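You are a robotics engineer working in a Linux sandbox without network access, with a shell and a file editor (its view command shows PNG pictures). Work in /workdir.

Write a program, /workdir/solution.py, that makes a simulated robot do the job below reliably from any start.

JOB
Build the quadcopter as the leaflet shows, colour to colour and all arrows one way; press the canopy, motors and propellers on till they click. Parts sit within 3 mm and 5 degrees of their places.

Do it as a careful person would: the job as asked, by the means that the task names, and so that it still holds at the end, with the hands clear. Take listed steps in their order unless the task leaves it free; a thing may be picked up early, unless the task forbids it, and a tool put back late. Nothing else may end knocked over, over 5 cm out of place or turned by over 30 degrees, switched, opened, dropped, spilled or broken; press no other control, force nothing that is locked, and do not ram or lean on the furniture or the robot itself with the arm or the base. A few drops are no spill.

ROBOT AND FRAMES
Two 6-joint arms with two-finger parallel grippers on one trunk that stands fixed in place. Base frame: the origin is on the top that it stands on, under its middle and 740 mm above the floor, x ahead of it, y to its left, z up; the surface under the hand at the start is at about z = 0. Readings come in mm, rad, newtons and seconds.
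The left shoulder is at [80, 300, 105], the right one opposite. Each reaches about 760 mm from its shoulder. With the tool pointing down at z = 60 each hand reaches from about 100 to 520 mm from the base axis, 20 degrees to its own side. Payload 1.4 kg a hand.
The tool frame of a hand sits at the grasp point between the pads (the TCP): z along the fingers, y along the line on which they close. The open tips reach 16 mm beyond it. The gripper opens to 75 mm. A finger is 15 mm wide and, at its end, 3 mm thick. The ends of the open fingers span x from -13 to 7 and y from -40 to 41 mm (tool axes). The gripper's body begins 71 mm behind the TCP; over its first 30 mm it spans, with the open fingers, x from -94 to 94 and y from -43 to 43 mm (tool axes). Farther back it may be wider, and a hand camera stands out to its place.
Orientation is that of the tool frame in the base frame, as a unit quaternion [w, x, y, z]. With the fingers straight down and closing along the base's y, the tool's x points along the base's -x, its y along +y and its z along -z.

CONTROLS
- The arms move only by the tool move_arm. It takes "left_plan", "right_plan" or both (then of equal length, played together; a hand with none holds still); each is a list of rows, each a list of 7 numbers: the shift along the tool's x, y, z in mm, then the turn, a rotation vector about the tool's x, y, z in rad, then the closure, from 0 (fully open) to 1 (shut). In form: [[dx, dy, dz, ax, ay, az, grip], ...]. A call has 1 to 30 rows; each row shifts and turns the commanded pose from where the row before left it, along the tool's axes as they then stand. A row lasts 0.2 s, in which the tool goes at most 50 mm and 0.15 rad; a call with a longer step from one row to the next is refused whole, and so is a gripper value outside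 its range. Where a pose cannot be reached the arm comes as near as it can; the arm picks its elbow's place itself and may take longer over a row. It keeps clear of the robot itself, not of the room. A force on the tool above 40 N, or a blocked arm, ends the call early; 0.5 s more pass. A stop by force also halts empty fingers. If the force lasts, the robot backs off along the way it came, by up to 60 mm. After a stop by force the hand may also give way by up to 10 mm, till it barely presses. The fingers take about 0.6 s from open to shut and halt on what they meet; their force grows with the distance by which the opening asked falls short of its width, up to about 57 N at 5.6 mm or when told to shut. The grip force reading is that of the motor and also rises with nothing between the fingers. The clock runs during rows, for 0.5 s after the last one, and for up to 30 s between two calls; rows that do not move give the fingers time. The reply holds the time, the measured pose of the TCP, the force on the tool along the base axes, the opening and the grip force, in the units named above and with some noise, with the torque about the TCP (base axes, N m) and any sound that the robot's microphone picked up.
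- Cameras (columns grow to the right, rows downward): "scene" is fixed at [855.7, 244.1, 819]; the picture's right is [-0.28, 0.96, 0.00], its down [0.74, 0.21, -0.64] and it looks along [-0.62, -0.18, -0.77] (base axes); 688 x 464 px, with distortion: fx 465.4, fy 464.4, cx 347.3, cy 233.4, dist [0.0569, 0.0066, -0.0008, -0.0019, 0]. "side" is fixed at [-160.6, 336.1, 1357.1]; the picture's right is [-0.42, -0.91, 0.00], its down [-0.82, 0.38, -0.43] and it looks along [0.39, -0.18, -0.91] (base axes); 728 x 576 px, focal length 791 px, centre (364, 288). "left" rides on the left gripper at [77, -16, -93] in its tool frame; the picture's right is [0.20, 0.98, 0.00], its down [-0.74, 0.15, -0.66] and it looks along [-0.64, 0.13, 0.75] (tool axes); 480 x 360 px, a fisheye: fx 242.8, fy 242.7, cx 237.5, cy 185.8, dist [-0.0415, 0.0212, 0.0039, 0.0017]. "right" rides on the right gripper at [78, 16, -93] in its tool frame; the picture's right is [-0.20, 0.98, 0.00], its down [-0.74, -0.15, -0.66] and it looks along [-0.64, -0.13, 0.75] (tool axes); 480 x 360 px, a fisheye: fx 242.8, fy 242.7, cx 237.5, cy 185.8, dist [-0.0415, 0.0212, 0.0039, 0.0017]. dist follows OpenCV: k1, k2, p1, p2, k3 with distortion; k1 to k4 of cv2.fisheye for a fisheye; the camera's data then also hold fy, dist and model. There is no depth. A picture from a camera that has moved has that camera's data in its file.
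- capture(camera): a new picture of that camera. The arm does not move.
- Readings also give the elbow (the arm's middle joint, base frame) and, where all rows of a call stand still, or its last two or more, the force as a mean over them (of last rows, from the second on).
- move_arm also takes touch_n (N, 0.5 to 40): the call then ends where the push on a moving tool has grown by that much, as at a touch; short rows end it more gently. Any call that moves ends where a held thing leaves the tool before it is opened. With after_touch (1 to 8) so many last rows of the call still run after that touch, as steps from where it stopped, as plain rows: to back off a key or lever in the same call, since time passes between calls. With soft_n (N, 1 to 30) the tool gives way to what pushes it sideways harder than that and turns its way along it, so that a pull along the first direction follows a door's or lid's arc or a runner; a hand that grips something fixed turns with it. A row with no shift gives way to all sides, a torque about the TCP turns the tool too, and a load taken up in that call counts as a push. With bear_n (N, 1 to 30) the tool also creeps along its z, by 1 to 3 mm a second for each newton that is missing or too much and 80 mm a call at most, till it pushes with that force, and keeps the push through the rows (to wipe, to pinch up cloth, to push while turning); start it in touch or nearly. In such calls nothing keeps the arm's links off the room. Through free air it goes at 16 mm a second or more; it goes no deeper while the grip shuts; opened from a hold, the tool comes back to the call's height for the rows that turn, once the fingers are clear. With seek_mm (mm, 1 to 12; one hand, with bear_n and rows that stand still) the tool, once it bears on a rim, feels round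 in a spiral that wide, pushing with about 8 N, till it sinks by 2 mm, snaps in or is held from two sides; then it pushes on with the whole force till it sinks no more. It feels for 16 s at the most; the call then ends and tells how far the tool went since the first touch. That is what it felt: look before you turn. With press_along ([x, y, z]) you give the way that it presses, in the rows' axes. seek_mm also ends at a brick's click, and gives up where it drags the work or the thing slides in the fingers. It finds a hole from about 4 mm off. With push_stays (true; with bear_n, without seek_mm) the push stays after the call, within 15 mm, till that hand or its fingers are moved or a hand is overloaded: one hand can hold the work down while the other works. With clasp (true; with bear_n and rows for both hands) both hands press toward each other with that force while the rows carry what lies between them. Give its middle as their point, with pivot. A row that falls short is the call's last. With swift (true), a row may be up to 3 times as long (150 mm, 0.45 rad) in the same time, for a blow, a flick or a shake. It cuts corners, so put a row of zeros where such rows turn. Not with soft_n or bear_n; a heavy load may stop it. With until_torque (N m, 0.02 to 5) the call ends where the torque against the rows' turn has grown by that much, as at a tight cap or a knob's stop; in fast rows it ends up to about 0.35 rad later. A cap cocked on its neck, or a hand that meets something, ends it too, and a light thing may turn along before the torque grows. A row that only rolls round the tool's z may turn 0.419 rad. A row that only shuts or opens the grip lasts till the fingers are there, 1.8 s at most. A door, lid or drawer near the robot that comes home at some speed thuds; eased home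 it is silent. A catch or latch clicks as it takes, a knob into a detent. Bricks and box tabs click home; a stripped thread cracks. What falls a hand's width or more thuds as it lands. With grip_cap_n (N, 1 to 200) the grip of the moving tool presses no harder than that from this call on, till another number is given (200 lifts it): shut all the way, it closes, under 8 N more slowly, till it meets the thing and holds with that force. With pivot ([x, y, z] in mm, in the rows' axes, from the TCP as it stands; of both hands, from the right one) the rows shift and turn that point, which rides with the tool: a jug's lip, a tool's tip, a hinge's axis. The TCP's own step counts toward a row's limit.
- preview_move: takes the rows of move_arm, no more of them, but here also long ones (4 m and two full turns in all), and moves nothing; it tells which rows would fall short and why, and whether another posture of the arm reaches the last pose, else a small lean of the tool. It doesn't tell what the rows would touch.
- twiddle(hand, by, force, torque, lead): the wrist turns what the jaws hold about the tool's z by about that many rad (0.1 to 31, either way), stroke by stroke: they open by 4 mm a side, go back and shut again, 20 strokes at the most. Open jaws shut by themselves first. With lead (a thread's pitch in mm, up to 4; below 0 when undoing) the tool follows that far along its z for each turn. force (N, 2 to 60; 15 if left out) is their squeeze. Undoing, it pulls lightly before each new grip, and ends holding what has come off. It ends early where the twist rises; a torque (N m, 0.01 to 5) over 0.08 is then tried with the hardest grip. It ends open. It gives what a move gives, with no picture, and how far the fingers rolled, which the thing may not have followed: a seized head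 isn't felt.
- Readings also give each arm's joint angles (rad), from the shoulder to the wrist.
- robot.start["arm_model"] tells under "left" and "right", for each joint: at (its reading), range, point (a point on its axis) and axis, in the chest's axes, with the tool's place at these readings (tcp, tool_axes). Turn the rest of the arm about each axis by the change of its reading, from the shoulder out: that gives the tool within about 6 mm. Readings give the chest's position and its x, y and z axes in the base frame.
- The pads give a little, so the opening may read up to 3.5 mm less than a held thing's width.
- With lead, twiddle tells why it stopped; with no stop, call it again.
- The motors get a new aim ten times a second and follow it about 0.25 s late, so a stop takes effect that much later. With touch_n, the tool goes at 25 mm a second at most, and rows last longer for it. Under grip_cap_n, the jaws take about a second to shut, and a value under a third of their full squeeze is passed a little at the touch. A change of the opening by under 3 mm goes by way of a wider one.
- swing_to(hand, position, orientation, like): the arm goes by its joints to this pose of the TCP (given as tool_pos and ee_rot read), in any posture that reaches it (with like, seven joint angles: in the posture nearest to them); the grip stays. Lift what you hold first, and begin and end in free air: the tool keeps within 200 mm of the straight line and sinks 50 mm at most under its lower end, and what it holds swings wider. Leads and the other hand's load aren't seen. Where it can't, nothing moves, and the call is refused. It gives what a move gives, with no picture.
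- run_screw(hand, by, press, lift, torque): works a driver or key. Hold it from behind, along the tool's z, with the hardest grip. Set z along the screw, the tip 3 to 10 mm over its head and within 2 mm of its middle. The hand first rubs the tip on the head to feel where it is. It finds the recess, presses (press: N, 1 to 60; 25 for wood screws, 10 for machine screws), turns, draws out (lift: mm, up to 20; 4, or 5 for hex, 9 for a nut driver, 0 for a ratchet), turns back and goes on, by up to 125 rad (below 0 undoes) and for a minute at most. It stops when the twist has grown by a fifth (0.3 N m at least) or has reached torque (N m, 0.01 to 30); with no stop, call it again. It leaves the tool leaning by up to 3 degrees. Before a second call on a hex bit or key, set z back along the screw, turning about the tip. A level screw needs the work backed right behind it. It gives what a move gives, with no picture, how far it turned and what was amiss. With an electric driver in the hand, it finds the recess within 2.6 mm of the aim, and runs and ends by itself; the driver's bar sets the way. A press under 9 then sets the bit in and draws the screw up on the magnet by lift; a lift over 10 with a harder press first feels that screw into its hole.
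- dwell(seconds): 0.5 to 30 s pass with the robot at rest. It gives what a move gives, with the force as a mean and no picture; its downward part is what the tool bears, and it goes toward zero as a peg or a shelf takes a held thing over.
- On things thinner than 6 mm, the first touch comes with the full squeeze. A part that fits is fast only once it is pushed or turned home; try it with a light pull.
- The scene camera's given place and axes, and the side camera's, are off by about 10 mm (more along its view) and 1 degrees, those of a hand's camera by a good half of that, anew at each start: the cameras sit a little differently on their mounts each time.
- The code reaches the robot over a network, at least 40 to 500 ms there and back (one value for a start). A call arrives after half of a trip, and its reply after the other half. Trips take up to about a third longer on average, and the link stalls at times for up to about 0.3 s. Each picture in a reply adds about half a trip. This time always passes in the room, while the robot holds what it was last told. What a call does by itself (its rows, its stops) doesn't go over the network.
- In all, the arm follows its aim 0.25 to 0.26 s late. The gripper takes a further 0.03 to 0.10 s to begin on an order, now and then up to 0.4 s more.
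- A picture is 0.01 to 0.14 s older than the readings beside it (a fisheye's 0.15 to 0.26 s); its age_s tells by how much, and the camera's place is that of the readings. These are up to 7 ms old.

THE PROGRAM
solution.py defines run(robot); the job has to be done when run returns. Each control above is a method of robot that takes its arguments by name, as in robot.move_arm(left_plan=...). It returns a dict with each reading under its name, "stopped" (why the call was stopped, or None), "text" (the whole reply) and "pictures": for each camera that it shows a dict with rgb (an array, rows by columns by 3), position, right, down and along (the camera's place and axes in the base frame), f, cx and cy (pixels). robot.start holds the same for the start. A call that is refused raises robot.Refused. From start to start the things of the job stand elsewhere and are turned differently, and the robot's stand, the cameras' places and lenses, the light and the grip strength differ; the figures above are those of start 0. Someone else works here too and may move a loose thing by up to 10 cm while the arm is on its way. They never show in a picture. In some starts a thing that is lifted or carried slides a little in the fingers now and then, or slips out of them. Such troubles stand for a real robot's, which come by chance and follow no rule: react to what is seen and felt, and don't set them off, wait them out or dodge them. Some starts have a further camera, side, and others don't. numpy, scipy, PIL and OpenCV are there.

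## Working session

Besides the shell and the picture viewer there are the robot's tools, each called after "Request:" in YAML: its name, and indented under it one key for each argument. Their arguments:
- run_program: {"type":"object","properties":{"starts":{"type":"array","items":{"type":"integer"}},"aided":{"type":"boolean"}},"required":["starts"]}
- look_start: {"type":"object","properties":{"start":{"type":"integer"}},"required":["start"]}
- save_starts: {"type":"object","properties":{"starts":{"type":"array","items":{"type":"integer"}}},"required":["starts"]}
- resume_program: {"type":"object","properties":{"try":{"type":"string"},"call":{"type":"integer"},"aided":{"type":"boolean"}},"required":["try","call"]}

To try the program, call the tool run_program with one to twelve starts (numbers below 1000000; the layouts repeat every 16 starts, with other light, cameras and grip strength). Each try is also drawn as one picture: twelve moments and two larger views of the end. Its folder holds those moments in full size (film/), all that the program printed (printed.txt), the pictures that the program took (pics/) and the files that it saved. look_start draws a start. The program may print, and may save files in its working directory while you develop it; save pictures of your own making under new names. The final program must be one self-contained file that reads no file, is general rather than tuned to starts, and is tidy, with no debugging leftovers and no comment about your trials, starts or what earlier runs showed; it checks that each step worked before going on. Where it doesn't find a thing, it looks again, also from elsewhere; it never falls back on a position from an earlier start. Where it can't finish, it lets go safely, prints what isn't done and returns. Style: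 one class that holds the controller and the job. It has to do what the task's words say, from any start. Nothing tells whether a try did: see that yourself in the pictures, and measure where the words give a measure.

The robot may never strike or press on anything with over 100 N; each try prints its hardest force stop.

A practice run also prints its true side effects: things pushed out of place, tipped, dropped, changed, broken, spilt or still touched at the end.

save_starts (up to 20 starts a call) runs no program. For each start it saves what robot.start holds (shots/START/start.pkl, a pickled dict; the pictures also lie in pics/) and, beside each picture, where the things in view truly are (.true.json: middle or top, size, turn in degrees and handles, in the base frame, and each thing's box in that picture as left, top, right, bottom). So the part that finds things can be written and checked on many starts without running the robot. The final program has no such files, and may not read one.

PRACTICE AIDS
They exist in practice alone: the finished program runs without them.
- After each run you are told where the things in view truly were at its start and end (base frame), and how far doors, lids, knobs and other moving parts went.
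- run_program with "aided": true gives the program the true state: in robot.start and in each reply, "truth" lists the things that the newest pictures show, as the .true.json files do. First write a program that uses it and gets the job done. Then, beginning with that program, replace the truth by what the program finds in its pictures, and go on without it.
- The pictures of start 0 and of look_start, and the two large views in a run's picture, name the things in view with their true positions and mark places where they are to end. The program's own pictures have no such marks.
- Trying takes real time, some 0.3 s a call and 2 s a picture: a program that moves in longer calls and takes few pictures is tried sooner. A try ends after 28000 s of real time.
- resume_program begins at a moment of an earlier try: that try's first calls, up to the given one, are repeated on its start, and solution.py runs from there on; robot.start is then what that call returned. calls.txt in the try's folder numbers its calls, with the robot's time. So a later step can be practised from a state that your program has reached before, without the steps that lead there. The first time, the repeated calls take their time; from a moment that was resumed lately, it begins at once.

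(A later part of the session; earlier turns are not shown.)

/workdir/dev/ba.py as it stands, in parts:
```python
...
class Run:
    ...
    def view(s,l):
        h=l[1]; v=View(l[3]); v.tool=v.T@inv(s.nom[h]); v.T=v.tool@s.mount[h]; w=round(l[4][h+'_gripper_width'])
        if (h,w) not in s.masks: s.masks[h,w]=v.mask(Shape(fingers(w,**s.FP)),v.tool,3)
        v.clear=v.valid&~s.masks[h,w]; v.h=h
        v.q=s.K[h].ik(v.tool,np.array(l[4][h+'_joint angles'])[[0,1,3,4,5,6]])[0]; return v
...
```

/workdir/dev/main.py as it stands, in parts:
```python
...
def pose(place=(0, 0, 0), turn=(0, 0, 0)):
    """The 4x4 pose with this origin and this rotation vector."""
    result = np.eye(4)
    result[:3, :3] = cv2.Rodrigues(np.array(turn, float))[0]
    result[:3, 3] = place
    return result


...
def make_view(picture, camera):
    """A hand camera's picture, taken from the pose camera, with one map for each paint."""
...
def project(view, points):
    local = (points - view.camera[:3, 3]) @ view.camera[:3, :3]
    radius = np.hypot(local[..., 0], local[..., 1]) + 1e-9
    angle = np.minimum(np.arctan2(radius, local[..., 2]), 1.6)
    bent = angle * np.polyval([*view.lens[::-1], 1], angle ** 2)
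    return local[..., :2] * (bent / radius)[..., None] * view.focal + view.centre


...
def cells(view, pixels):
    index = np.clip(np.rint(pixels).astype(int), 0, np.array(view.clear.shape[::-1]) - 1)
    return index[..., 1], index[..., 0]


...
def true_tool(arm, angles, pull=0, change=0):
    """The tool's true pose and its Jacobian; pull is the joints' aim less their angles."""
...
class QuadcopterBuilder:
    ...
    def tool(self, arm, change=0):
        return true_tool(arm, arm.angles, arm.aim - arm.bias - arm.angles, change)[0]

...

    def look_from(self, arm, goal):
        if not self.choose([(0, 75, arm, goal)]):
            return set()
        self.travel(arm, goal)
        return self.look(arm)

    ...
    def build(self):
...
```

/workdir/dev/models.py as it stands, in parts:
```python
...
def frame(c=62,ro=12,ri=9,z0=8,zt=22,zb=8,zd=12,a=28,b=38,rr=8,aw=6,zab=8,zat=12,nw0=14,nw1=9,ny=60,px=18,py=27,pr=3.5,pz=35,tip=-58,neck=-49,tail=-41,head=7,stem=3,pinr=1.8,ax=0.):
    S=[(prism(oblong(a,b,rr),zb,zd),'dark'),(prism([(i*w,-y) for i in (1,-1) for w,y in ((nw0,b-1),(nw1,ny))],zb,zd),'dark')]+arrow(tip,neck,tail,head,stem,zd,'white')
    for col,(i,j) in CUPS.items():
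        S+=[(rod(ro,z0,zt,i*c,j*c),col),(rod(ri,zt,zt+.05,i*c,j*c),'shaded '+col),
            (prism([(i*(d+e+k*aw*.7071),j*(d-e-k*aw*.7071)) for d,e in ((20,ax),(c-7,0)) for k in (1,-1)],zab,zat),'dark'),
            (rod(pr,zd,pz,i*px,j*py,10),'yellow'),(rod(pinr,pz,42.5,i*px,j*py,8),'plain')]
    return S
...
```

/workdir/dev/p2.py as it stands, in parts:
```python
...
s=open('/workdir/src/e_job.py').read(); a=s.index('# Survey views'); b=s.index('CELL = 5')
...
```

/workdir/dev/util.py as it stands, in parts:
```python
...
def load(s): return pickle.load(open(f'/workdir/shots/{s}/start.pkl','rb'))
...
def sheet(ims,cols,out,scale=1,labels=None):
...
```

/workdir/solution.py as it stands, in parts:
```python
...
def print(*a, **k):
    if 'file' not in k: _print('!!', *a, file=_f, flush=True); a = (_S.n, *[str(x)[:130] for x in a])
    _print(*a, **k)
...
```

```bash
cd /workdir/dev; export OMP_NUM_THREADS=1; cat mk.sh; rm -rf src_v3; cp -r ../src src_v3; ./mk.sh; cp main.py main030.py; cat > rp2.py <<'E'
# replay: stores each in-hand view, and each pose of the hand
import sys,pickle,glob,copy
from main030 import *
class End(BaseException): pass
class R:
    Refused=OSError
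    def __init__(s,run): s.start,s.log=pickle.load(open(f'../runs/{run}/log.pkl','rb')); s.n=0
    def __getattr__(s,k):
        def call(**kw):
            if s.n>=len(s.log) or s.log[s.n][0]!=k: print('diverged',s.n); raise End
            s.n+=1; return s.log[s.n-1][2]
        return call
out=[];path=[]
class B(QuadcopterBuilder):
    def track_load(s,view,part):
        r=s.robot.log[s.robot.n-1][2]
        out.append(dict(n=s.robot.n,pic=r['pictures'][view.arm.name],truth=r.get('truth'),cam=view.arm.camera,opening=view.arm.opening,name=part.name,kind=part.kind,shape=part.shape,local=part.local.copy(),doubt=part.doubt.copy(),place=part.place,seat=part.seat))
        super().track_load(view,part); out[-1]['post']=part.local.copy()
    def look(s,arm):
        r=super().look(arm)
        if arm.load: out[-1].update(tool=s.tool(arm),frame=s.frame.pose.copy(),seen=r)
        return r
    def send(s,arm,aims,*a,**k):
        super().send(arm,aims,*a,**k); path.append((s.robot.n,arm.name,true_tool(arm,np.array(aims))[0]))
try: B(R(sys.argv[1])).build()
except End: pass
pickle.dump((out,path),open(f'/tmp/ih_{sys.argv[1]}.pkl','wb'))
E
(ls ../runs | grep ^030 | sort -r | xargs -P2 -n1 python rp2.py > /tmp/rp2.out 2>&1 &) ; tail -3 ../solution.py; wc ../solution.py
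```

```text
#!/bin/bash
# mk.sh [extra files]: builds dev/main.py (clean) and solution.py (clean + extras)
cd /workdir; cat src/[a-f]_*.py > dev/main.py; cd dev; cat main.py "$@" > ../solution.py; python -c "import ast;ast.parse(open('../solution.py').read())"

def run(robot):
    QuadcopterBuilder(robot).build()
 1318  8706 70576 ../solution.py
```

Request:
run_program:
  starts: [112,113,114,115,116,117,118,119,120,121]

```text
start 112: the program ran to its end; ended at 812 s after 457 calls; force stops 0; side effects: none; picture: runs/031_start112/film.png
truly, at the start (base frame, mm): quadcopter frame middle [394.0, 91.0, 22.0], turned 166.0 degrees; flight battery middle [252.0, 66.0, 9.0], turned 91.0 degrees; flight board middle [492.0, 355.0, 7.0], turned 68.0 degrees; canopy middle [141.0, -16.0, 22.0], turned -13.0 degrees; red motor middle [466.0, 214.0, 15.0], turned 61.0 degrees; green motor middle [416.0, -127.0, 19.0], turned -4.0 degrees; yellow motor middle [432.0, 422.0, 15.0], turned 72.0 degrees; blue motor middle [276.0, -209.0, 19.0], turned 109.0 degrees; red propeller middle [237.0, 132.0, 8.0], turned 30.0 degrees; green propeller middle [164.0, -171.0, 8.0], turned 48.0 degrees; yellow propeller middle [150.0, 191.0, 8.0], turned 172.0 degrees; blue propeller middle [420.0, -207.0, 12.0], turned -36.0 degrees; first quadcopter tray middle [282.0, 316.0, 6.0], turned -99.0 degrees; second quadcopter tray middle [339.0, -146.0, 6.0], turned -91.0 degrees; purple plug middle [536.0, 501.0, 7.0], turned 90.0 degrees; purple plug middle [536.0, 559.0, 7.0], turned 90.0 degrees
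truly, at the end (base frame, mm): quadcopter frame middle [395.0, 89.0, 22.0], turned 167.0 degrees; flight battery middle [395.0, 90.0, 25.0], turned -13.0 degrees; flight board middle [395.0, 89.0, 43.0], turned 167.0 degrees; canopy middle [395.0, 89.0, 38.0], turned 166.0 degrees; red motor middle [470.0, 135.0, 31.0], turned 60.0 degrees; green motor middle [349.0, 164.0, 31.0], turned 24.0 degrees; yellow motor middle [441.0, 15.0, 31.0], turned -3.0 degrees; blue motor middle [320.0, 44.0, 31.0], turned 75.0 degrees; red propeller middle [470.0, 135.0, 47.0], turned 77.0 degrees; green propeller middle [349.0, 164.0, 47.0], turned 167.0 degrees; yellow propeller middle [441.0, 15.0, 47.0], turned 31.0 degrees; blue propeller middle [320.0, 44.0, 47.0], turned 62.0 degrees; first quadcopter tray middle [282.0, 316.0, 6.0], turned -99.0 degrees; second quadcopter tray middle [339.0, -146.0, 6.0], turned -91.0 degrees; purple plug middle [536.0, 501.0, 7.0], turned 90.0 degrees; purple plug middle [536.0, 559.0, 7.0], turned 90.0 degrees
The quadcopter is built.

start 113: the program ran to its end; ended at 904 s after 465 calls; force stops 0; side effects: none; picture: runs/031_start113/film.png
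truly, at the start (base frame, mm): quadcopter frame middle [179.0, -16.0, 22.0], turned 83.0 degrees; flight battery middle [481.0, 243.0, 9.0], turned 62.0 degrees; flight board middle [330.0, 257.0, 15.0], turned -151.0 degrees; canopy middle [390.0, -255.0, 26.0], turned -90.0 degrees; red motor middle [330.0, 22.0, 15.0], turned 116.0 degrees; green motor middle [156.0, -143.0, 15.0], turned 125.0 degrees; yellow motor middle [394.0, 133.0, 19.0], turned 61.0 degrees; blue motor middle [262.0, -228.0, 19.0], turned -105.0 degrees; red propeller middle [339.0, -52.0, 8.0], turned 29.0 degrees; green propeller middle [486.0, -259.0, 8.0], turned 82.0 degrees; yellow propeller middle [394.0, 61.0, 8.0], turned 169.0 degrees; blue propeller middle [331.0, -361.0, 9.0], turned 45.0 degrees; second quadcopter tray middle [330.0, -255.0, 6.0], turned -90.0 degrees; first quadcopter tray middle [320.0, 200.0, 6.0], turned -89.0 degrees; purple plug middle [536.0, 401.0, 7.0], turned 90.0 degrees; purple plug middle [536.0, 459.0, 7.0], turned 90.0 degrees
truly, at the end (base frame, mm): quadcopter frame middle [177.0, -13.0, 22.0], turned 83.0 degrees; flight battery middle [177.0, -13.0, 25.0], turned 83.0 degrees; flight board middle [177.0, -13.0, 43.0], turned 83.0 degrees; canopy middle [177.0, -13.0, 38.0], turned 83.0 degrees; red motor middle [231.0, -82.0, 31.0], turned 112.0 degrees; green motor middle [246.0, 41.0, 31.0], turned 156.0 degrees; yellow motor middle [108.0, -67.0, 31.0], turned 64.0 degrees; blue motor middle [123.0, 56.0, 31.0], turned -44.0 degrees; red propeller middle [231.0, -82.0, 47.0], turned 53.0 degrees; green propeller middle [246.0, 41.0, 47.0], turned 67.0 degrees; yellow propeller middle [108.0, -67.0, 47.0], turned 98.0 degrees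; blue propeller middle [123.0, 56.0, 47.0], turned 129.0 degrees; second quadcopter tray middle [330.0, -255.0, 6.0], turned -90.0 degrees; first quadcopter tray middle [321.0, 200.0, 6.0], turned -89.0 degrees; purple plug middle [536.0, 401.0, 7.0], turned 90.0 degrees; purple plug middle [536.0, 459.0, 7.0], turned 90.0 degrees
The quadcopter is built.

start 114: the program ran to its end; ended at 907 s after 509 calls; force stops 0; side effects: none; picture: runs/031_start114/film.png
truly, at the start (base frame, mm): quadcopter frame middle [364.0, -42.0, 22.0], turned -94.0 degrees; flight battery middle [366.0, 151.0, 13.0], turned 91.0 degrees; flight board middle [298.0, 167.0, 14.0], turned 11.0 degrees; canopy middle [315.0, -285.0, 26.0], turned 92.0 degrees; red motor middle [477.0, 76.0, 15.0], turned -179.0 degrees; green motor middle [482.0, -210.0, 15.0], turned -161.0 degrees; yellow motor middle [170.0, -177.0, 15.0], turned 40.0 degrees; blue motor middle [213.0, 19.0, 15.0], turned 130.0 degrees; red propeller middle [342.0, 328.0, 8.0], turned -97.0 degrees; green propeller middle [150.0, -5.0, 8.0], turned -26.0 degrees; yellow propeller middle [426.0, 298.0, 9.0], turned -143.0 degrees; blue propeller middle [415.0, -166.0, 12.0], turned -28.0 degrees; second quadcopter tray middle [326.0, -246.0, 6.0], turned -88.0 degrees; first quadcopter tray middle [330.0, 195.0, 6.0], turned -90.0 degrees; purple plug middle [536.0, 401.0, 7.0], turned 90.0 degrees; purple plug middle [536.0, 459.0, 7.0], turned 90.0 degrees
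truly, at the end (base frame, mm): quadcopter frame middle [364.0, -39.0, 22.0], turned -94.0 degrees; flight battery middle [364.0, -40.0, 25.0], turned 86.0 degrees; flight board middle [363.0, -39.0, 43.0], turned -94.0 degrees; canopy middle [364.0, -39.0, 38.0], turned -94.0 degrees; red motor middle [306.0, 27.0, 31.0], turned -159.0 degrees; green motor middle [297.0, -97.0, 31.0], turned 151.0 degrees; yellow motor middle [430.0, 18.0, 31.0], turned -71.0 degrees; blue motor middle [421.0, -106.0, 31.0], turned 147.0 degrees; red propeller middle [306.0, 27.0, 47.0], turned 132.0 degrees; green propeller middle [297.0, -97.0, 47.0], turned 41.0 degrees; yellow propeller middle [430.0, 18.0, 47.0], turned 159.0 degrees; blue propeller middle [421.0, -106.0, 47.0], turned 24.0 degrees; second quadcopter tray middle [326.0, -246.0, 6.0], turned -88.0 degrees; first quadcopter tray middle [331.0, 195.0, 6.0], turned -90.0 degrees; purple plug middle [536.0, 401.0, 7.0], turned 90.0 degrees; purple plug middle [536.0, 459.0, 7.0], turned 90.0 degrees
The quadcopter is built.

start 115: the program ran to its end; ended at 424 s after 1694 calls; force stops 0; side effects: none; picture: runs/031_start115/film.png
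truly, at the start (base frame, mm): quadcopter frame middle [313.0, 42.0, 22.0], turned -85.0 degrees; flight battery middle [164.0, 175.0, 9.0], turned 77.0 degrees; flight board middle [377.0, 314.0, 18.0], turned -180.0 degrees; canopy middle [325.0, -130.0, 26.0], turned 175.0 degrees; red motor middle [289.0, 163.0, 15.0], turned 100.0 degrees; green motor middle [176.0, 117.0, 15.0], turned 135.0 degrees; yellow motor middle [186.0, -8.0, 15.0], turned 69.0 degrees; blue motor middle [14.0, -169.0, 15.0], turned -175.0 degrees; red propeller middle [117.0, 67.0, 8.0], turned 153.0 degrees; green propeller middle [243.0, -293.0, 8.0], turned -21.0 degrees; yellow propeller middle [221.0, 399.0, 9.0], turned 66.0 degrees; blue propeller middle [180.0, -75.0, 12.0], turned -172.0 degrees; first quadcopter tray middle [280.0, 295.0, 6.0], turned -90.0 degrees; quadcopter leaflet middle [538.0, 137.0, 133.0], turned -85.0 degrees; second quadcopter tray middle [280.0, -155.0, 6.0], turned -90.0 degrees; purple plug middle [486.0, 501.0, 7.0], turned 90.0 degrees
truly, at the end (base frame, mm): quadcopter frame middle [313.0, 42.0, 22.0], turned -85.0 degrees; flight battery middle [73.0, 206.0, 9.0], turned 77.0 degrees; flight board middle [377.0, 314.0, 18.0], turned -180.0 degrees; canopy middle [325.0, -130.0, 26.0], turned 175.0 degrees; red motor middle [289.0, 163.0, 15.0], turned 100.0 degrees; green motor middle [176.0, 117.0, 15.0], turned 135.0 degrees; yellow motor middle [186.0, -8.0, 15.0], turned 69.0 degrees; blue motor middle [14.0, -169.0, 15.0], turned -175.0 degrees; red propeller middle [117.0, 67.0, 8.0], turned 153.0 degrees; green propeller middle [243.0, -293.0, 8.0], turned -21.0 degrees; yellow propeller middle [221.0, 399.0, 9.0], turned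 66.0 degrees; blue propeller middle [180.0, -75.0, 12.0], turned -172.0 degrees; first quadcopter tray middle [280.0, 295.0, 6.0], turned -90.0 degrees; second quadcopter tray middle [280.0, -155.0, 6.0], turned -90.0 degrees; purple plug middle [486.0, 501.0, 7.0], turned 90.0 degrees; quadcopter leaflet middle [538.0, 137.0, 133.0], turned -85.0 degrees
battery: the battery is not where it was last seen
battery: no hand can take it where it lies
battery: no hand can take it where it lies
battery: no hand can take it where it lies
battery: no hand can take it where it lies
battery: no hand can take it where it lies
battery: no hand can take it where it lies
battery: no hand can take it where it lies
battery: no hand can take it where it lies
battery: no hand can take it where it lies
battery: no hand can take it where it lies
battery: no hand can take it where it lies
Not mounted: battery, board, canopy, red motor, green motor, yellow motor, blue motor, red propeller, green propeller, yellow propeller, blue propeller

start 116: the program ran to its end; ended at 786 s after 448 calls; force stops 0; side effects: none; picture: runs/031_start116/film.png
truly, at the start (base frame, mm): quadcopter frame middle [312.0, -16.0, 22.0], turned -77.0 degrees; flight battery middle [507.0, 237.0, 9.0], turned -77.0 degrees; flight board middle [360.0, 167.0, 14.0], turned 78.0 degrees; canopy middle [390.0, -255.0, 26.0], turned -90.0 degrees; red motor middle [177.0, -99.0, 15.0], turned 19.0 degrees; green motor middle [423.0, -180.0, 19.0], turned -176.0 degrees; yellow motor middle [190.0, 178.0, 15.0], turned 27.0 degrees; blue motor middle [194.0, 51.0, 15.0], turned -76.0 degrees; red propeller middle [435.0, -16.0, 8.0], turned -95.0 degrees; green propeller middle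 [213.0, -362.0, 8.0], turned -55.0 degrees; yellow propeller middle [257.0, 323.0, 8.0], turned 7.0 degrees; blue propeller middle [465.0, -172.0, 8.0], turned -82.0 degrees; second quadcopter tray middle [330.0, -255.0, 6.0], turned -90.0 degrees; first quadcopter tray middle [330.0, 195.0, 6.0], turned -90.0 degrees; purple plug middle [536.0, 401.0, 7.0], turned 90.0 degrees; purple plug middle [536.0, 459.0, 7.0], turned 90.0 degrees
truly, at the end (base frame, mm): quadcopter frame middle [311.0, -15.0, 22.0], turned -76.0 degrees; flight battery middle [311.0, -15.0, 25.0], turned -77.0 degrees; flight board middle [312.0, -15.0, 43.0], turned -76.0 degrees; canopy middle [311.0, -15.0, 38.0], turned -76.0 degrees; red motor middle [237.0, 30.0, 31.0], turned 14.0 degrees; green motor middle [266.0, -90.0, 31.0], turned 145.0 degrees; yellow motor middle [357.0, 60.0, 31.0], turned -2.0 degrees; blue motor middle [386.0, -61.0, 31.0], turned -53.0 degrees; red propeller middle [237.0, 30.0, 47.0], turned -136.0 degrees; green propeller middle [266.0, -90.0, 47.0], turned 44.0 degrees; yellow propeller middle [357.0, 60.0, 47.0], turned -106.0 degrees; blue propeller middle [386.0, -61.0, 47.0], turned -76.0 degrees; second quadcopter tray middle [330.0, -255.0, 6.0], turned -90.0 degrees; first quadcopter tray middle [330.0, 195.0, 6.0], turned -90.0 degrees; purple plug middle [536.0, 401.0, 7.0], turned 90.0 degrees; purple plug middle [536.0, 459.0, 7.0], turned 90.0 degrees
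The quadcopter is built.

start 117: the program ran to its end; ended at 1020 s after 499 calls; force stops 0; side effects: none; picture: runs/031_start117/film.png
truly, at the start (base frame, mm): quadcopter frame middle [346.0, 7.0, 22.0], turned -13.0 degrees; flight battery middle [191.0, 196.0, 9.0], turned -176.0 degrees; flight board middle [390.0, 285.0, 19.0], turned -90.0 degrees; canopy middle [313.0, -221.0, 26.0], turned 162.0 degrees; red motor middle [466.0, 336.0, 15.0], turned -10.0 degrees; green motor middle [158.0, -31.0, 15.0], turned 19.0 degrees; yellow motor middle [209.0, 131.0, 15.0], turned -50.0 degrees; blue motor middle [176.0, -210.0, 15.0], turned -7.0 degrees; red propeller middle [337.0, 229.0, 12.0], turned 156.0 degrees; green propeller middle [239.0, -268.0, 12.0], turned -107.0 degrees; yellow propeller middle [333.0, 351.0, 9.0], turned 75.0 degrees; blue propeller middle [213.0, -47.0, 8.0], turned -125.0 degrees; first quadcopter tray middle [330.0, 245.0, 6.0], turned -90.0 degrees; second quadcopter tray middle [330.0, -205.0, 6.0], turned -90.0 degrees; purple plug middle [536.0, 451.0, 7.0], turned 90.0 degrees; purple plug middle [536.0, 509.0, 7.0], turned 90.0 degrees
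truly, at the end (base frame, mm): quadcopter frame middle [343.0, 7.0, 22.0], turned -13.0 degrees; flight battery middle [343.0, 7.0, 25.0], turned 166.0 degrees; flight board middle [343.0, 7.0, 43.0], turned -13.0 degrees; canopy middle [343.0, 7.0, 38.0], turned -13.0 degrees; red motor middle [268.0, -39.0, 31.0], turned -157.0 degrees; green motor middle [389.0, -68.0, 31.0], turned 29.0 degrees; yellow motor middle [297.0, 82.0, 31.0], turned -42.0 degrees; blue motor middle [418.0, 53.0, 31.0], turned 31.0 degrees; red propeller middle [268.0, -39.0, 47.0], turned 167.0 degrees; green propeller middle [389.0, -68.0, 47.0], turned -73.0 degrees; yellow propeller middle [297.0, 82.0, 47.0], turned -44.0 degrees; blue propeller middle [418.0, 53.0, 47.0], turned -73.0 degrees; first quadcopter tray middle [330.0, 245.0, 6.0], turned -90.0 degrees; second quadcopter tray middle [330.0, -205.0, 6.0], turned -90.0 degrees; purple plug middle [536.0, 451.0, 7.0], turned 90.0 degrees; purple plug middle [536.0, 509.0, 7.0], turned 90.0 degrees
The quadcopter is built.

start 118: the program ran to its end; ended at 1331 s after 702 calls; force stops 0; side effects: none; picture: runs/031_start118/film.png
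truly, at the start (base frame, mm): quadcopter frame middle [398.0, 134.0, 22.0], turned 177.0 degrees; flight battery middle [362.0, 260.0, 9.0], turned 158.0 degrees; flight board middle [368.0, 484.0, 17.0], turned 117.0 degrees; canopy middle [390.0, -55.0, 26.0], turned -90.0 degrees; red motor middle [271.0, 109.0, 15.0], turned 138.0 degrees; green motor middle [375.0, 20.0, 19.0], turned 35.0 degrees; yellow motor middle [207.0, 382.0, 15.0], turned -167.0 degrees; blue motor middle [197.0, 126.0, 15.0], turned 128.0 degrees; red propeller middle [471.0, 444.0, 8.0], turned -40.0 degrees; green propeller middle [137.0, -101.0, 8.0], turned 157.0 degrees; yellow propeller middle [84.0, 428.0, 8.0], turned 123.0 degrees; blue propeller middle [452.0, 10.0, 9.0], turned 8.0 degrees; first quadcopter tray middle [330.0, 395.0, 6.0], turned -90.0 degrees; quadcopter leaflet middle [636.0, 235.0, 133.0], turned -85.0 degrees; second quadcopter tray middle [330.0, -55.0, 6.0], turned -90.0 degrees; purple plug middle [536.0, 601.0, 7.0], turned 90.0 degrees
truly, at the end (base frame, mm): quadcopter frame middle [401.0, 131.0, 22.0], turned 177.0 degrees; flight board middle [402.0, 131.0, 43.0], turned 177.0 degrees; canopy middle [401.0, 131.0, 38.0], turned 177.0 degrees; red motor middle [466.0, 190.0, 31.0], turned 104.0 degrees; green motor middle [342.0, 196.0, 31.0], turned 96.0 degrees; yellow motor middle [460.0, 66.0, 31.0], turned 79.0 degrees; blue motor middle [337.0, 72.0, 31.0], turned 140.0 degrees; red propeller middle [466.0, 190.0, 47.0], turned -93.0 degrees; green propeller middle [342.0, 196.0, 47.0], turned 162.0 degrees; yellow propeller middle [460.0, 66.0, 47.0], turned -140.0 degrees; blue propeller middle [337.0, 72.0, 47.0], turned 42.0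 degrees; first quadcopter tray middle [330.0, 395.0, 6.0], turned -90.0 degrees; second quadcopter tray middle [330.0, -55.0, 6.0], turned -90.0 degrees; quadcopter leaflet middle [636.0, 235.0, 133.0], turned -85.0 degrees; purple plug middle [536.0, 601.0, 7.0], turned 90.0 degrees
The quadcopter is built.

start 119: the program ran to its end; ended at 849 s after 573 calls; force stops 0; side effects: none; picture: runs/031_start119/film.png
truly, at the start (base frame, mm): quadcopter frame middle [341.0, 53.0, 22.0], turned -92.0 degrees; flight battery middle [382.0, 229.0, 13.0], turned -54.0 degrees; flight board middle [298.0, 194.0, 16.0], turned -116.0 degrees; canopy middle [181.0, 71.0, 22.0], turned 1.0 degrees; red motor middle [237.0, 439.0, 15.0], turned -156.0 degrees; green motor middle [404.0, -79.0, 19.0], turned -77.0 degrees; yellow motor middle [234.0, 177.0, 15.0], turned -104.0 degrees; blue motor middle [143.0, -55.0, 15.0], turned -162.0 degrees; red propeller middle [558.0, 389.0, 8.0], turned -73.0 degrees; green propeller middle [229.0, -242.0, 9.0], turned 92.0 degrees; yellow propeller middle [134.0, 215.0, 8.0], turned 62.0 degrees; blue propeller middle [399.0, -156.0, 12.0], turned -50.0 degrees; first quadcopter tray middle [330.0, 295.0, 6.0], turned -90.0 degrees; second quadcopter tray middle [339.0, -144.0, 6.0], turned -93.0 degrees; purple plug middle [536.0, 501.0, 7.0], turned 90.0 degrees; purple plug middle [536.0, 559.0, 7.0], turned 90.0 degrees
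truly, at the end (base frame, mm): quadcopter frame middle [341.0, 55.0, 22.0], turned -92.0 degrees; flight battery middle [341.0, 55.0, 25.0], turned -92.0 degrees; flight board middle [341.0, 55.0, 43.0], turned -92.0 degrees; canopy middle [341.0, 55.0, 38.0], turned -92.0 degrees; red motor middle [281.0, 119.0, 31.0], turned -163.0 degrees; green motor middle [276.0, -5.0, 31.0], turned -98.0 degrees; yellow motor middle [405.0, 114.0, 31.0], turned -146.0 degrees; blue motor middle [400.0, -9.0, 31.0], turned -162.0 degrees; red propeller middle [281.0, 119.0, 47.0], turned 13.0 degrees; green propeller middle [276.0, -5.0, 47.0], turned 59.0 degrees; yellow propeller middle [405.0, 114.0, 47.0], turned -92.0 degrees; blue propeller middle [400.0, -9.0, 47.0], turned 73.0 degrees; first quadcopter tray middle [330.0, 295.0, 6.0], turned -90.0 degrees; second quadcopter tray middle [339.0, -144.0, 6.0], turned -93.0 degrees; purple plug middle [536.0, 501.0, 7.0], turned 90.0 degrees; purple plug middle [536.0, 559.0, 7.0], turned 90.0 degrees
The quadcopter is built.

start 120: the program ran to its end; ended at 1333 s after 787 calls; force stops 0; side effects: none; picture: runs/031_start120/film.png
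truly, at the start (base frame, mm): quadcopter frame middle [352.0, -13.0, 22.0], turned -88.0 degrees; flight battery middle [327.0, 202.0, 13.0], turned 31.0 degrees; flight board middle [182.0, 171.0, 7.0], turned -1.0 degrees; canopy middle [390.0, -255.0, 26.0], turned -90.0 degrees; red motor middle [161.0, -41.0, 15.0], turned 11.0 degrees; green motor middle [464.0, -32.0, 15.0], turned 88.0 degrees; yellow motor middle [239.0, 201.0, 19.0], turned -169.0 degrees; blue motor middle [173.0, -273.0, 15.0], turned -128.0 degrees; red propeller middle [496.0, 303.0, 8.0], turned -97.0 degrees; green propeller middle [474.0, -273.0, 8.0], turned -105.0 degrees; yellow propeller middle [166.0, 40.0, 8.0], turned 52.0 degrees; blue propeller middle [158.0, -87.0, 8.0], turned 177.0 degrees; second quadcopter tray middle [330.0, -255.0, 6.0], turned -90.0 degrees; first quadcopter tray middle [319.0, 196.0, 6.0], turned -89.0 degrees; purple plug middle [536.0, 401.0, 7.0], turned 90.0 degrees; purple plug middle [536.0, 459.0, 7.0], turned 90.0 degrees
truly, at the end (base frame, mm): quadcopter frame middle [351.0, -9.0, 22.0], turned -87.0 degrees; flight battery middle [351.0, -9.0, 25.0], turned 93.0 degrees; flight board middle [351.0, -9.0, 43.0], turned -87.0 degrees; canopy middle [351.0, -9.0, 38.0], turned -87.0 degrees; red motor middle [286.0, 49.0, 31.0], turned 46.0 degrees; green motor middle [293.0, -75.0, 31.0], turned 67.0 degrees; yellow motor middle [410.0, 56.0, 31.0], turned 67.0 degrees; blue motor middle [173.0, -273.0, 15.0], turned -128.0 degrees; red propeller middle [496.0, 303.0, 8.0], turned -97.0 degrees; green propeller middle [474.0, -273.0, 8.0], turned -105.0 degrees; yellow propeller middle [166.0, 40.0, 8.0], turned 52.0 degrees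; blue propeller middle [233.0, 12.0, 7.0], turned -159.0 degrees; second quadcopter tray middle [330.0, -255.0, 6.0], turned -90.0 degrees; first quadcopter tray middle [319.0, 196.0, 6.0], turned -89.0 degrees; purple plug middle [536.0, 401.0, 7.0], turned 90.0 degrees; purple plug middle [536.0, 459.0, 7.0], turned 90.0 degrees
blue motor: the fingers missed the blue motor
blue motor: the blue motor is not where it was last seen
blue motor: the blue motor is not where it was last seen
blue motor: the blue motor is not where it was last seen
blue motor: the blue motor is not where it was last seen
blue motor: the blue motor is not where it was last seen
blue motor: the blue motor is not where it was last seen
blue motor: the blue motor is not where it was last seen
blue motor: the blue motor is not where it was last seen
blue motor: the blue motor is not where it was last seen
blue motor: the blue motor is not where it was last seen
Not mounted: blue motor, red propeller, green propeller, yellow propeller, blue propeller

start 121: the program ran to its end; ended at 871 s after 503 calls; force stops 0; side effects: none; picture: runs/031_start121/film.png
truly, at the start (base frame, mm): quadcopter frame middle [281.0, 81.0, 22.0], turned 14.0 degrees; flight battery middle [329.0, 288.0, 13.0], turned 176.0 degrees; flight board middle [170.0, 338.0, 7.0], turned 152.0 degrees; canopy middle [436.0, 111.0, 22.0], turned 134.0 degrees; red motor middle [273.0, 415.0, 15.0], turned 127.0 degrees; green motor middle [428.0, 9.0, 15.0], turned 125.0 degrees; yellow motor middle [178.0, 229.0, 15.0], turned 104.0 degrees; blue motor middle [165.0, -63.0, 15.0], turned 153.0 degrees; red propeller middle [269.0, 284.0, 12.0], turned -101.0 degrees; green propeller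 middle [426.0, -235.0, 12.0], turned -156.0 degrees; yellow propeller middle [566.0, 318.0, 8.0], turned 99.0 degrees; blue propeller middle [278.0, -275.0, 8.0], turned 15.0 degrees; first quadcopter tray middle [330.0, 295.0, 6.0], turned -90.0 degrees; second quadcopter tray middle [330.0, -155.0, 6.0], turned -90.0 degrees; purple plug middle [536.0, 501.0, 7.0], turned 90.0 degrees; purple plug middle [536.0, 559.0, 7.0], turned 90.0 degrees
truly, at the end (base frame, mm): quadcopter frame middle [279.0, 83.0, 22.0], turned 14.0 degrees; flight battery middle [279.0, 83.0, 25.0], turned -166.0 degrees; flight board middle [279.0, 82.0, 43.0], turned 13.0 degrees; canopy middle [279.0, 83.0, 38.0], turned 13.0 degrees; red motor middle [233.0, 8.0, 31.0], turned 72.0 degrees; green motor middle [354.0, 37.0, 31.0], turned -165.0 degrees; yellow motor middle [204.0, 129.0, 31.0], turned 22.0 degrees; blue motor middle [325.0, 158.0, 31.0], turned -137.0 degrees; red propeller middle [233.0, 8.0, 47.0], turned 119.0 degrees; green propeller middle [354.0, 37.0, 47.0], turned -137.0 degrees; yellow propeller middle [204.0, 129.0, 47.0], turned -47.0 degrees; blue propeller middle [325.0, 158.0, 47.0], turned 179.0 degrees; first quadcopter tray middle [330.0, 295.0, 6.0], turned -90.0 degrees; second quadcopter tray middle [330.0, -155.0, 6.0], turned -90.0 degrees; purple plug middle [536.0, 501.0, 7.0], turned 90.0 degrees; purple plug middle [536.0, 559.0, 7.0], turned 90.0 degrees
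blue motor: the blue motor is not where it was last seen
The quadcopter is built.
```

View /workdir/runs/031_start115/film.png

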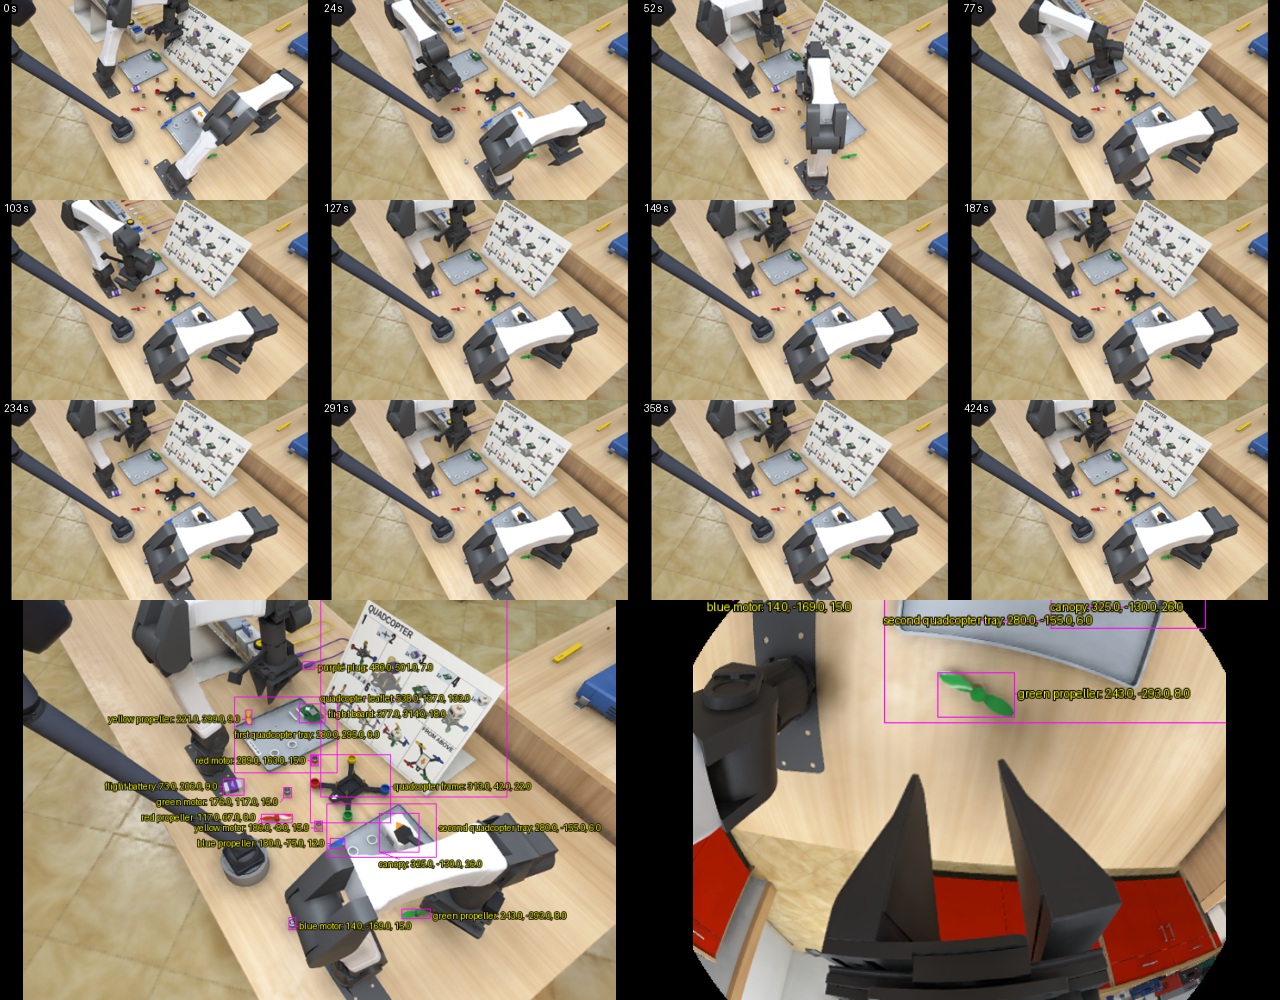

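```bash
cd /workdir/dev; cat /tmp/rp2.out; ls /tmp/ih_*; ls ../runs/031_start120 ../runs/031_start120/film; ls ../runs/031_start120/pics | tail -130 | grep png | tr '\n' ' '; ls ../runs/031_start115/pics | grep png | tr '\n' ' '; ./mk.sh dbg.py
```

```text
The quadcopter is built.
The quadcopter is built.
battery: the battery is not where it was last seen
The quadcopter is built.
The quadcopter is built.
battery: the frame is not where it was last seen
The quadcopter is built.
The quadcopter is built.
green propeller: the green propeller is not where it was last seen
The quadcopter is built.
The quadcopter is built.
The quadcopter is built.
The quadcopter is built.
The quadcopter is built.
The quadcopter is built.
/tmp/ih_030_start102.pkl
/tmp/ih_030_start32.pkl
/tmp/ih_030_start33.pkl
/tmp/ih_030_start39.pkl
/tmp/ih_030_start44.pkl
/tmp/ih_030_start45.pkl
/tmp/ih_030_start46.pkl
/tmp/ih_030_start51.pkl
/tmp/ih_030_start75.pkl
/tmp/ih_030_start79.pkl
/tmp/ih_030_start86.pkl
/tmp/ih_030_start87.pkl
../runs/031_start120:
calls.txt
film
film.png
pics
printed.txt
solution.py

../runs/031_start120/film:
00_0s.png
01_44s.png
02_84s.png
03_141s.png
04_201s.png
05_322s.png
06_445s.png
07_661s.png
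08_779s.png
09_961s.png
10_1129s.png
11_1333s.png
550_left.png 554_left.png 559_left.png 564_left.png 566_left.png 569_left.png 575_right.png 579_right.png 586_left.png 593_right.png 599_left.png 603_left.png 608_left.png 610_left.png 613_left.png 620_right.png 624_right.png 628_right.png 635_left.png 640_left.png 642_left.png 645_left.png 652_right.png 656_right.png 660_right.png 667_left.png 672_left.png 674_left.png 677_left.png 683_right.png 688_right.png 695_left.png 701_right.png 707_left.png 711_left.png 716_left.png 718_left.png 722_left.png 728_right.png 732_right.png 736_right.png 743_left.png 748_left.png 750_left.png 753_left.png 760_right.png 764_right.png 768_right.png 775_left.png 782_right.png 785_right.png 790_right.png 794_right.png 799_right.png 805_left.png 810_left.png 812_left.png 815_left.png 821_right.png 825_right.png 829_right.png 836_left.png 842_left.png 844_left.png 847_left.png 000_left.png 000_right.png 000_scene.png 000_side.png 007_left.png 012_left.png 017_left.png 022_left.png 026_left.png 031_left.png 036_left.png 040_right.png 045_right.png 050_right.png 054_right.png 059_right.png 064_right.png 069_right.png 075_left.png 077_left.png 081_left.png 087_left.png 092_left.png 097_left.png 1141_left.png 1147_left.png 1290_left.png 1296_left.png 1439_left.png 1444_left.png 1587_left.png 1593_left.png 1736_left.png 244_left.png 250_left.png 395_left.png 400_left.png 545_left.png 550_left.png 694_left.png 700_left.png 843_left.png 849_left.png 993_left.png 998_left.png 
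```

Request:
run_program:
  starts: [120]
  aided: true

```text
start 120: the program ran to its end; ended at 1591 s after 961 calls; force stops 0; side effects: none; picture: runs/032_start120/film.png
truly, at the start (base frame, mm): quadcopter frame middle [352.0, -13.0, 22.0], turned -88.0 degrees; flight battery middle [327.0, 202.0, 13.0], turned 31.0 degrees; flight board middle [182.0, 171.0, 7.0], turned -1.0 degrees; canopy middle [390.0, -255.0, 26.0], turned -90.0 degrees; red motor middle [161.0, -41.0, 15.0], turned 11.0 degrees; green motor middle [464.0, -32.0, 15.0], turned 88.0 degrees; yellow motor middle [239.0, 201.0, 19.0], turned -169.0 degrees; blue motor middle [173.0, -273.0, 15.0], turned -128.0 degrees; red propeller middle [496.0, 303.0, 8.0], turned -97.0 degrees; green propeller middle [474.0, -273.0, 8.0], turned -105.0 degrees; yellow propeller middle [166.0, 40.0, 8.0], turned 52.0 degrees; blue propeller middle [158.0, -87.0, 8.0], turned 177.0 degrees; second quadcopter tray middle [330.0, -255.0, 6.0], turned -90.0 degrees; first quadcopter tray middle [319.0, 196.0, 6.0], turned -89.0 degrees; purple plug middle [536.0, 401.0, 7.0], turned 90.0 degrees; purple plug middle [536.0, 459.0, 7.0], turned 90.0 degrees
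truly, at the end (base frame, mm): quadcopter frame middle [351.0, -11.0, 22.0], turned -87.0 degrees; flight battery middle [351.0, -11.0, 25.0], turned 93.0 degrees; flight board middle [351.0, -10.0, 43.0], turned -87.0 degrees; canopy middle [351.0, -11.0, 38.0], turned -87.0 degrees; red motor middle [286.0, 48.0, 31.0], turned 37.0 degrees; green motor middle [292.0, -76.0, 31.0], turned 60.0 degrees; yellow motor middle [410.0, 54.0, 31.0], turned 108.0 degrees; blue motor middle [173.0, -273.0, 15.0], turned -128.0 degrees; red propeller middle [496.0, 303.0, 8.0], turned -97.0 degrees; green propeller middle [474.0, -273.0, 8.0], turned -105.0 degrees; yellow propeller middle [166.0, 40.0, 8.0], turned 52.0 degrees; blue propeller middle [158.0, -87.0, 8.0], turned 177.0 degrees; second quadcopter tray middle [330.0, -255.0, 6.0], turned -90.0 degrees; first quadcopter tray middle [319.0, 196.0, 6.0], turned -89.0 degrees; purple plug middle [536.0, 401.0, 7.0], turned 90.0 degrees; purple plug middle [536.0, 459.0, 7.0], turned 90.0 degrees
282 blue motor: the blue motor is not where it was last seen
376 blue motor: the blue motor is not where it was last seen
488 blue motor: the blue motor is not where it was last seen
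535 blue motor: the blue motor is not where it was last seen
582 blue motor: the blue motor is not where it was last seen
629 blue motor: the blue motor is not where it was last seen
676 blue motor: the blue motor is not where it was last seen
723 blue motor: the blue motor is not where it was last seen
770 blue motor: the blue motor is not where it was last seen
817 blue motor: the blue motor is not where it was last seen
864 blue motor: the blue motor is not where it was last seen
956 blue motor: the blue motor is not where it was last seen
961 Not mounted: blue motor, red propeller, green propeller, yellow propeller, blue propeller
```

```bash
cd /workdir/dev; export OMP_NUM_THREADS=1; ./mk.sh; ./lg 032_start120 0 62 | grep LOOK; ./lg 032_start120 275 540 | grep "LOOK\|PICK\|!!" | sed 's/look_from//; s/ [rgy]pr[?0-9L]*//g'; grep -A0 "bmo" ../runs/032_start120/dbg.txt | awk '$1>62 && $1<275' | sed 's/.*\(bmo[?0-9L]*\).*/\1/' | tr '\n' ' '
```

```text
6 l look_from LOOK ba?29L ca?30L gmo?38L ymo?20L rpr94 ypr?23L bpr?39L
10 l look_from LOOK fr71 ba94 gmo68 rpr93
14 l look_from LOOK fr76 ba99 rmo82 ypr84 bpr?52L
18 l look_from LOOK ba93 bo62 ca?20L rmo69 ymo80 bmo?39L ypr65 bpr69
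22 l look_from LOOK fr63 ba92 bo53 ca?16L rmo57 ymo83 bmo?47L ypr76
26 l look_from LOOK ba92 bo54 ca?21L rmo72 ymo84 ypr60
30 l look_from LOOK ba83 ca?22L rpr93 bpr?31
34 r look_from LOOK fr?22 bo?14 ca88 gmo?25 gpr83
38 r look_from LOOK fr81 ca73 gmo?46L gpr75
42 r look_from LOOK fr80 bo52 ca?45 rmo91 gmo63 bmo?15L ypr75
46 r look_from LOOK bo?14 rmo72 ypr94 bpr90
50 r look_from LOOK fr70 ca54 rmo71 gpr?0 ypr97 bpr71
54 r look_from LOOK fr83 ca?42 rmo73 gmo?57 ypr86 bpr64
58 r look_from LOOK ca75 gpr83
275 l inspect LOOK fr68 ymo75 bmo67 bpr74
== PICK blue motor right [145.6 -72.1 9.6] tilt 90.8 lean 56 56 q [0.9 -0.2 2.5 0.6 1. -1.1]
282 r pick>confirm LOOK fr64 bmo?21L bpr88
!! blue motor: the blue motor is not where it was last seen
285 r recover LOOK fr63 bmo?21L bpr86
290 r find> LOOK fr76 bmo?11L bpr94
294 r find> LOOK fr67 bmo?42L bpr100
298 r find> LOOK fr79 bmo?6L bpr72
302 r find> LOOK bmo?7L bpr88
306 r find> LOOK bmo?36L bpr94
310 r find> LOOK fr73 bmo?46L bpr53
317 l find> LOOK fr71 bpr61
321 l find> LOOK fr69 bmo?41L bpr99
325 l find> LOOK fr78 bmo?47L bpr55
331 r find> LOOK bmo?11L bpr88
335 r find> LOOK fr75
339 r find> LOOK fr73 bmo?27L bpr54
343 r find> LOOK fr77 bmo?22L bpr74
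347 r find> LOOK fr83 bmo?79L
351 r find> LOOK fr77 bmo?12L bpr91
355 r find> LOOK fr77
359 r find> LOOK fr78 bmo?25L bpr91
363 r find> LOOK fr80 bmo?13L bpr98
369 l find> LOOK fr75 bmo54 bpr64
== PICK blue motor right [145.4 -72.2 9.7] tilt 91.0 lean 56 56 q [0.5 -0.1 2.6 0.6 0.9 1.6]
376 r pick>confirm LOOK fr77 bmo?17L bpr89
!! blue motor: the blue motor is not where it was last seen
379 r recover LOOK fr79 bmo?9L bpr89
384 r find> LOOK fr77 bmo?12L bpr96
388 r find> LOOK fr70 bmo?19L bpr97
392 r find> LOOK fr79 bmo?12L bpr72
396 r find> LOOK bmo?6L bpr85
400 r find> LOOK bmo?40L bpr96
404 r find> LOOK fr75 bmo?27L bpr51
410 l find> LOOK fr71 bpr66
414 l find> LOOK fr71 bmo?29L bpr96
418 l find> LOOK fr77 bmo?46L bpr55
424 r find> LOOK bmo?5L bpr88
428 r find> LOOK fr77
432 r find> LOOK fr72 bmo?30L bpr50
436 r find> LOOK fr74 bmo?23L bpr74
440 r find> LOOK fr80 bmo?75L
444 r find> LOOK fr77 bmo?15L bpr89
448 r find> LOOK fr76
452 r find> LOOK fr82 bmo?26L bpr91
456 r find> LOOK fr79 bmo?7L bpr96
462 l find> LOOK fr76 bmo?43L bpr66
466 l find> LOOK fr79
470 l find> LOOK fr73
474 l find> LOOK bmo59 bpr?49
480 r find> LOOK bmo61 bpr76
== PICK blue motor left [136.9 -93. 8.9] tilt 90.7 lean 56 56 q [1.2 0.6 1.5 1.2 1. -1.8]
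488 l pick>confirm LOOK bmo?41L bpr99
!! blue motor: the blue motor is not where it was last seen
491 l recover LOOK bmo?35L bpr97
498 r find> LOOK fr77 bmo?25L bpr98
502 r find> LOOK fr72 bmo?25L bpr98
506 r find> LOOK fr79 bmo?21L bpr70
510 r find> LOOK bmo?10L bpr92
514 r find> LOOK bmo?35L bpr98
518 r find> LOOK fr74 bmo?44L bpr55
522 r find> LOOK bmo?33L bpr91
526 r find> LOOK fr78
530 r find> LOOK fr70 bmo50 bpr50
== PICK blue motor right [137.2 -92.9 8.7] tilt 90.7 lean 56 56 q [0.8 0.6 1.8 1.3 1.2 0.4]
535 r pick>confirm LOOK bmo?0L bpr100
!! blue motor: the blue motor is not where it was last seen
538 r recover LOOK bmo?12L bpr99
bmo?58L bmo?45L bmo68 bmo?22 bmo?30 bmo?22 bmo?26 bmo65 bmo60 bmo66 bmo?22 bmo?36 bmo?0 bmo?32L bmo56 bmo44 bmo39 bmo?25 bmo56 bmo63 
```

```bash
cd /workdir/dev; export OMP_NUM_THREADS=1; python - <<'E'
from util import *
import pickle
from main import *
start,log=pickle.load(open('../runs/032_start120/log.pkl','rb'))
ims=[];N=[]
for n,(k,kw,r) in enumerate(log,1):
    if k=='capture' and n<480:
        p=r['pictures'][kw['camera']]; v=make_view(p,kw['cam']); px=project(v,np.array([[173,-273,15.]]))
        if 0<px[0,0]<480 and 0<px[0,1]<360:
            t=[t for t in r['truth'] if t['name']=='blue motor']
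            print(n,kw['camera'],px.round(),v.clear[cells(v,px)],int(norm(v.camera[:3,3]-[173,-273,15])),bool(t))
            if kw['camera']=='right' and len(ims)<9:
                im=p['rgb'][:,:,::-1].copy(); cv2.circle(im,tuple(px[0].astype(int)),22,(255,0,255),1); ims.append(im);N.append(n)
sheet(ims,3,'../v/a.png',1,N)
E
```

```text
14 left [[ 99. 178.]] [ True] 437 True
18 left [[231. 289.]] [False] 537 True
22 left [[217. 294.]] [False] 561 True
46 right [[89.  6.]] [ True] 255 True
54 right [[212.  49.]] [ True] 222 True
58 right [[179.  67.]] [ True] 229 True
63 left [[ 27. 251.]] [ True] 557 True
65 left [[ 18. 269.]] [ True] 545 True
69 left [[ 28. 248.]] [ True] 561 True
94 left [[324. 276.]] [ True] 422 True
111 left [[ 97. 220.]] [ True] 417 True
114 left [[ 90. 239.]] [ True] 407 True
129 left [[ 99. 226.]] [ True] 417 True
180 left [[160. 253.]] [ True] 341 True
182 left [[154. 279.]] [ True] 324 True
186 left [[159. 251.]] [ True] 347 True
190 left [[ 12. 178.]] [ True] 398 True
203 left [[  3. 187.]] [ True] 391 True
264 left [[122. 277.]] [ True] 497 True
266 left [[120. 302.]] [False] 480 True
275 left [[124. 287.]] [ True] 492 True
294 right [[ 83. 188.]] [ True] 337 True
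302 right [[113.  34.]] [ True] 244 True
306 right [[158. 179.]] [ True] 300 True
317 left [[140. 225.]] [ True] 461 True
321 left [[20.  9.]] [False] 389 True
325 left [[359. 211.]] [ True] 462 True
331 right [[177.  59.]] [ True] 228 True
335 right [[188. 138.]] [ True] 257 True
339 right [[273.  40.]] [ True] 222 True
347 right [[ 91. 154.]] [ True] 295 True
351 right [[397.  13.]] [ True] 248 True
359 right [[  4. 223.]] [ True] 324 True
369 left [[32. 90.]] [ True] 456 True
376 right [[214. 337.]] [False] 287 True
379 right [[214. 337.]] [False] 288 True
388 right [[ 82. 189.]] [ True] 339 True
396 right [[112.  34.]] [ True] 245 True
400 right [[161. 180.]] [ True] 300 True
410 left [[142. 224.]] [ True] 460 True
414 left [[22.  8.]] [False] 390 True
418 left [[359. 211.]] [ True] 462 True
424 right [[176.  59.]] [ True] 227 True
428 right [[189. 140.]] [ True] 257 True
432 right [[273.  39.]] [ True] 220 True
440 right [[ 91. 155.]] [ True] 298 True
444 right [[396.  13.]] [ True] 251 True
452 right [[  6. 223.]] [ True] 324 True
462 left [[34. 90.]] [ True] 455 True
470 left [[205. 234.]] [ True] 512 True
474 left [[159. 285.]] [ True] 540 True
```

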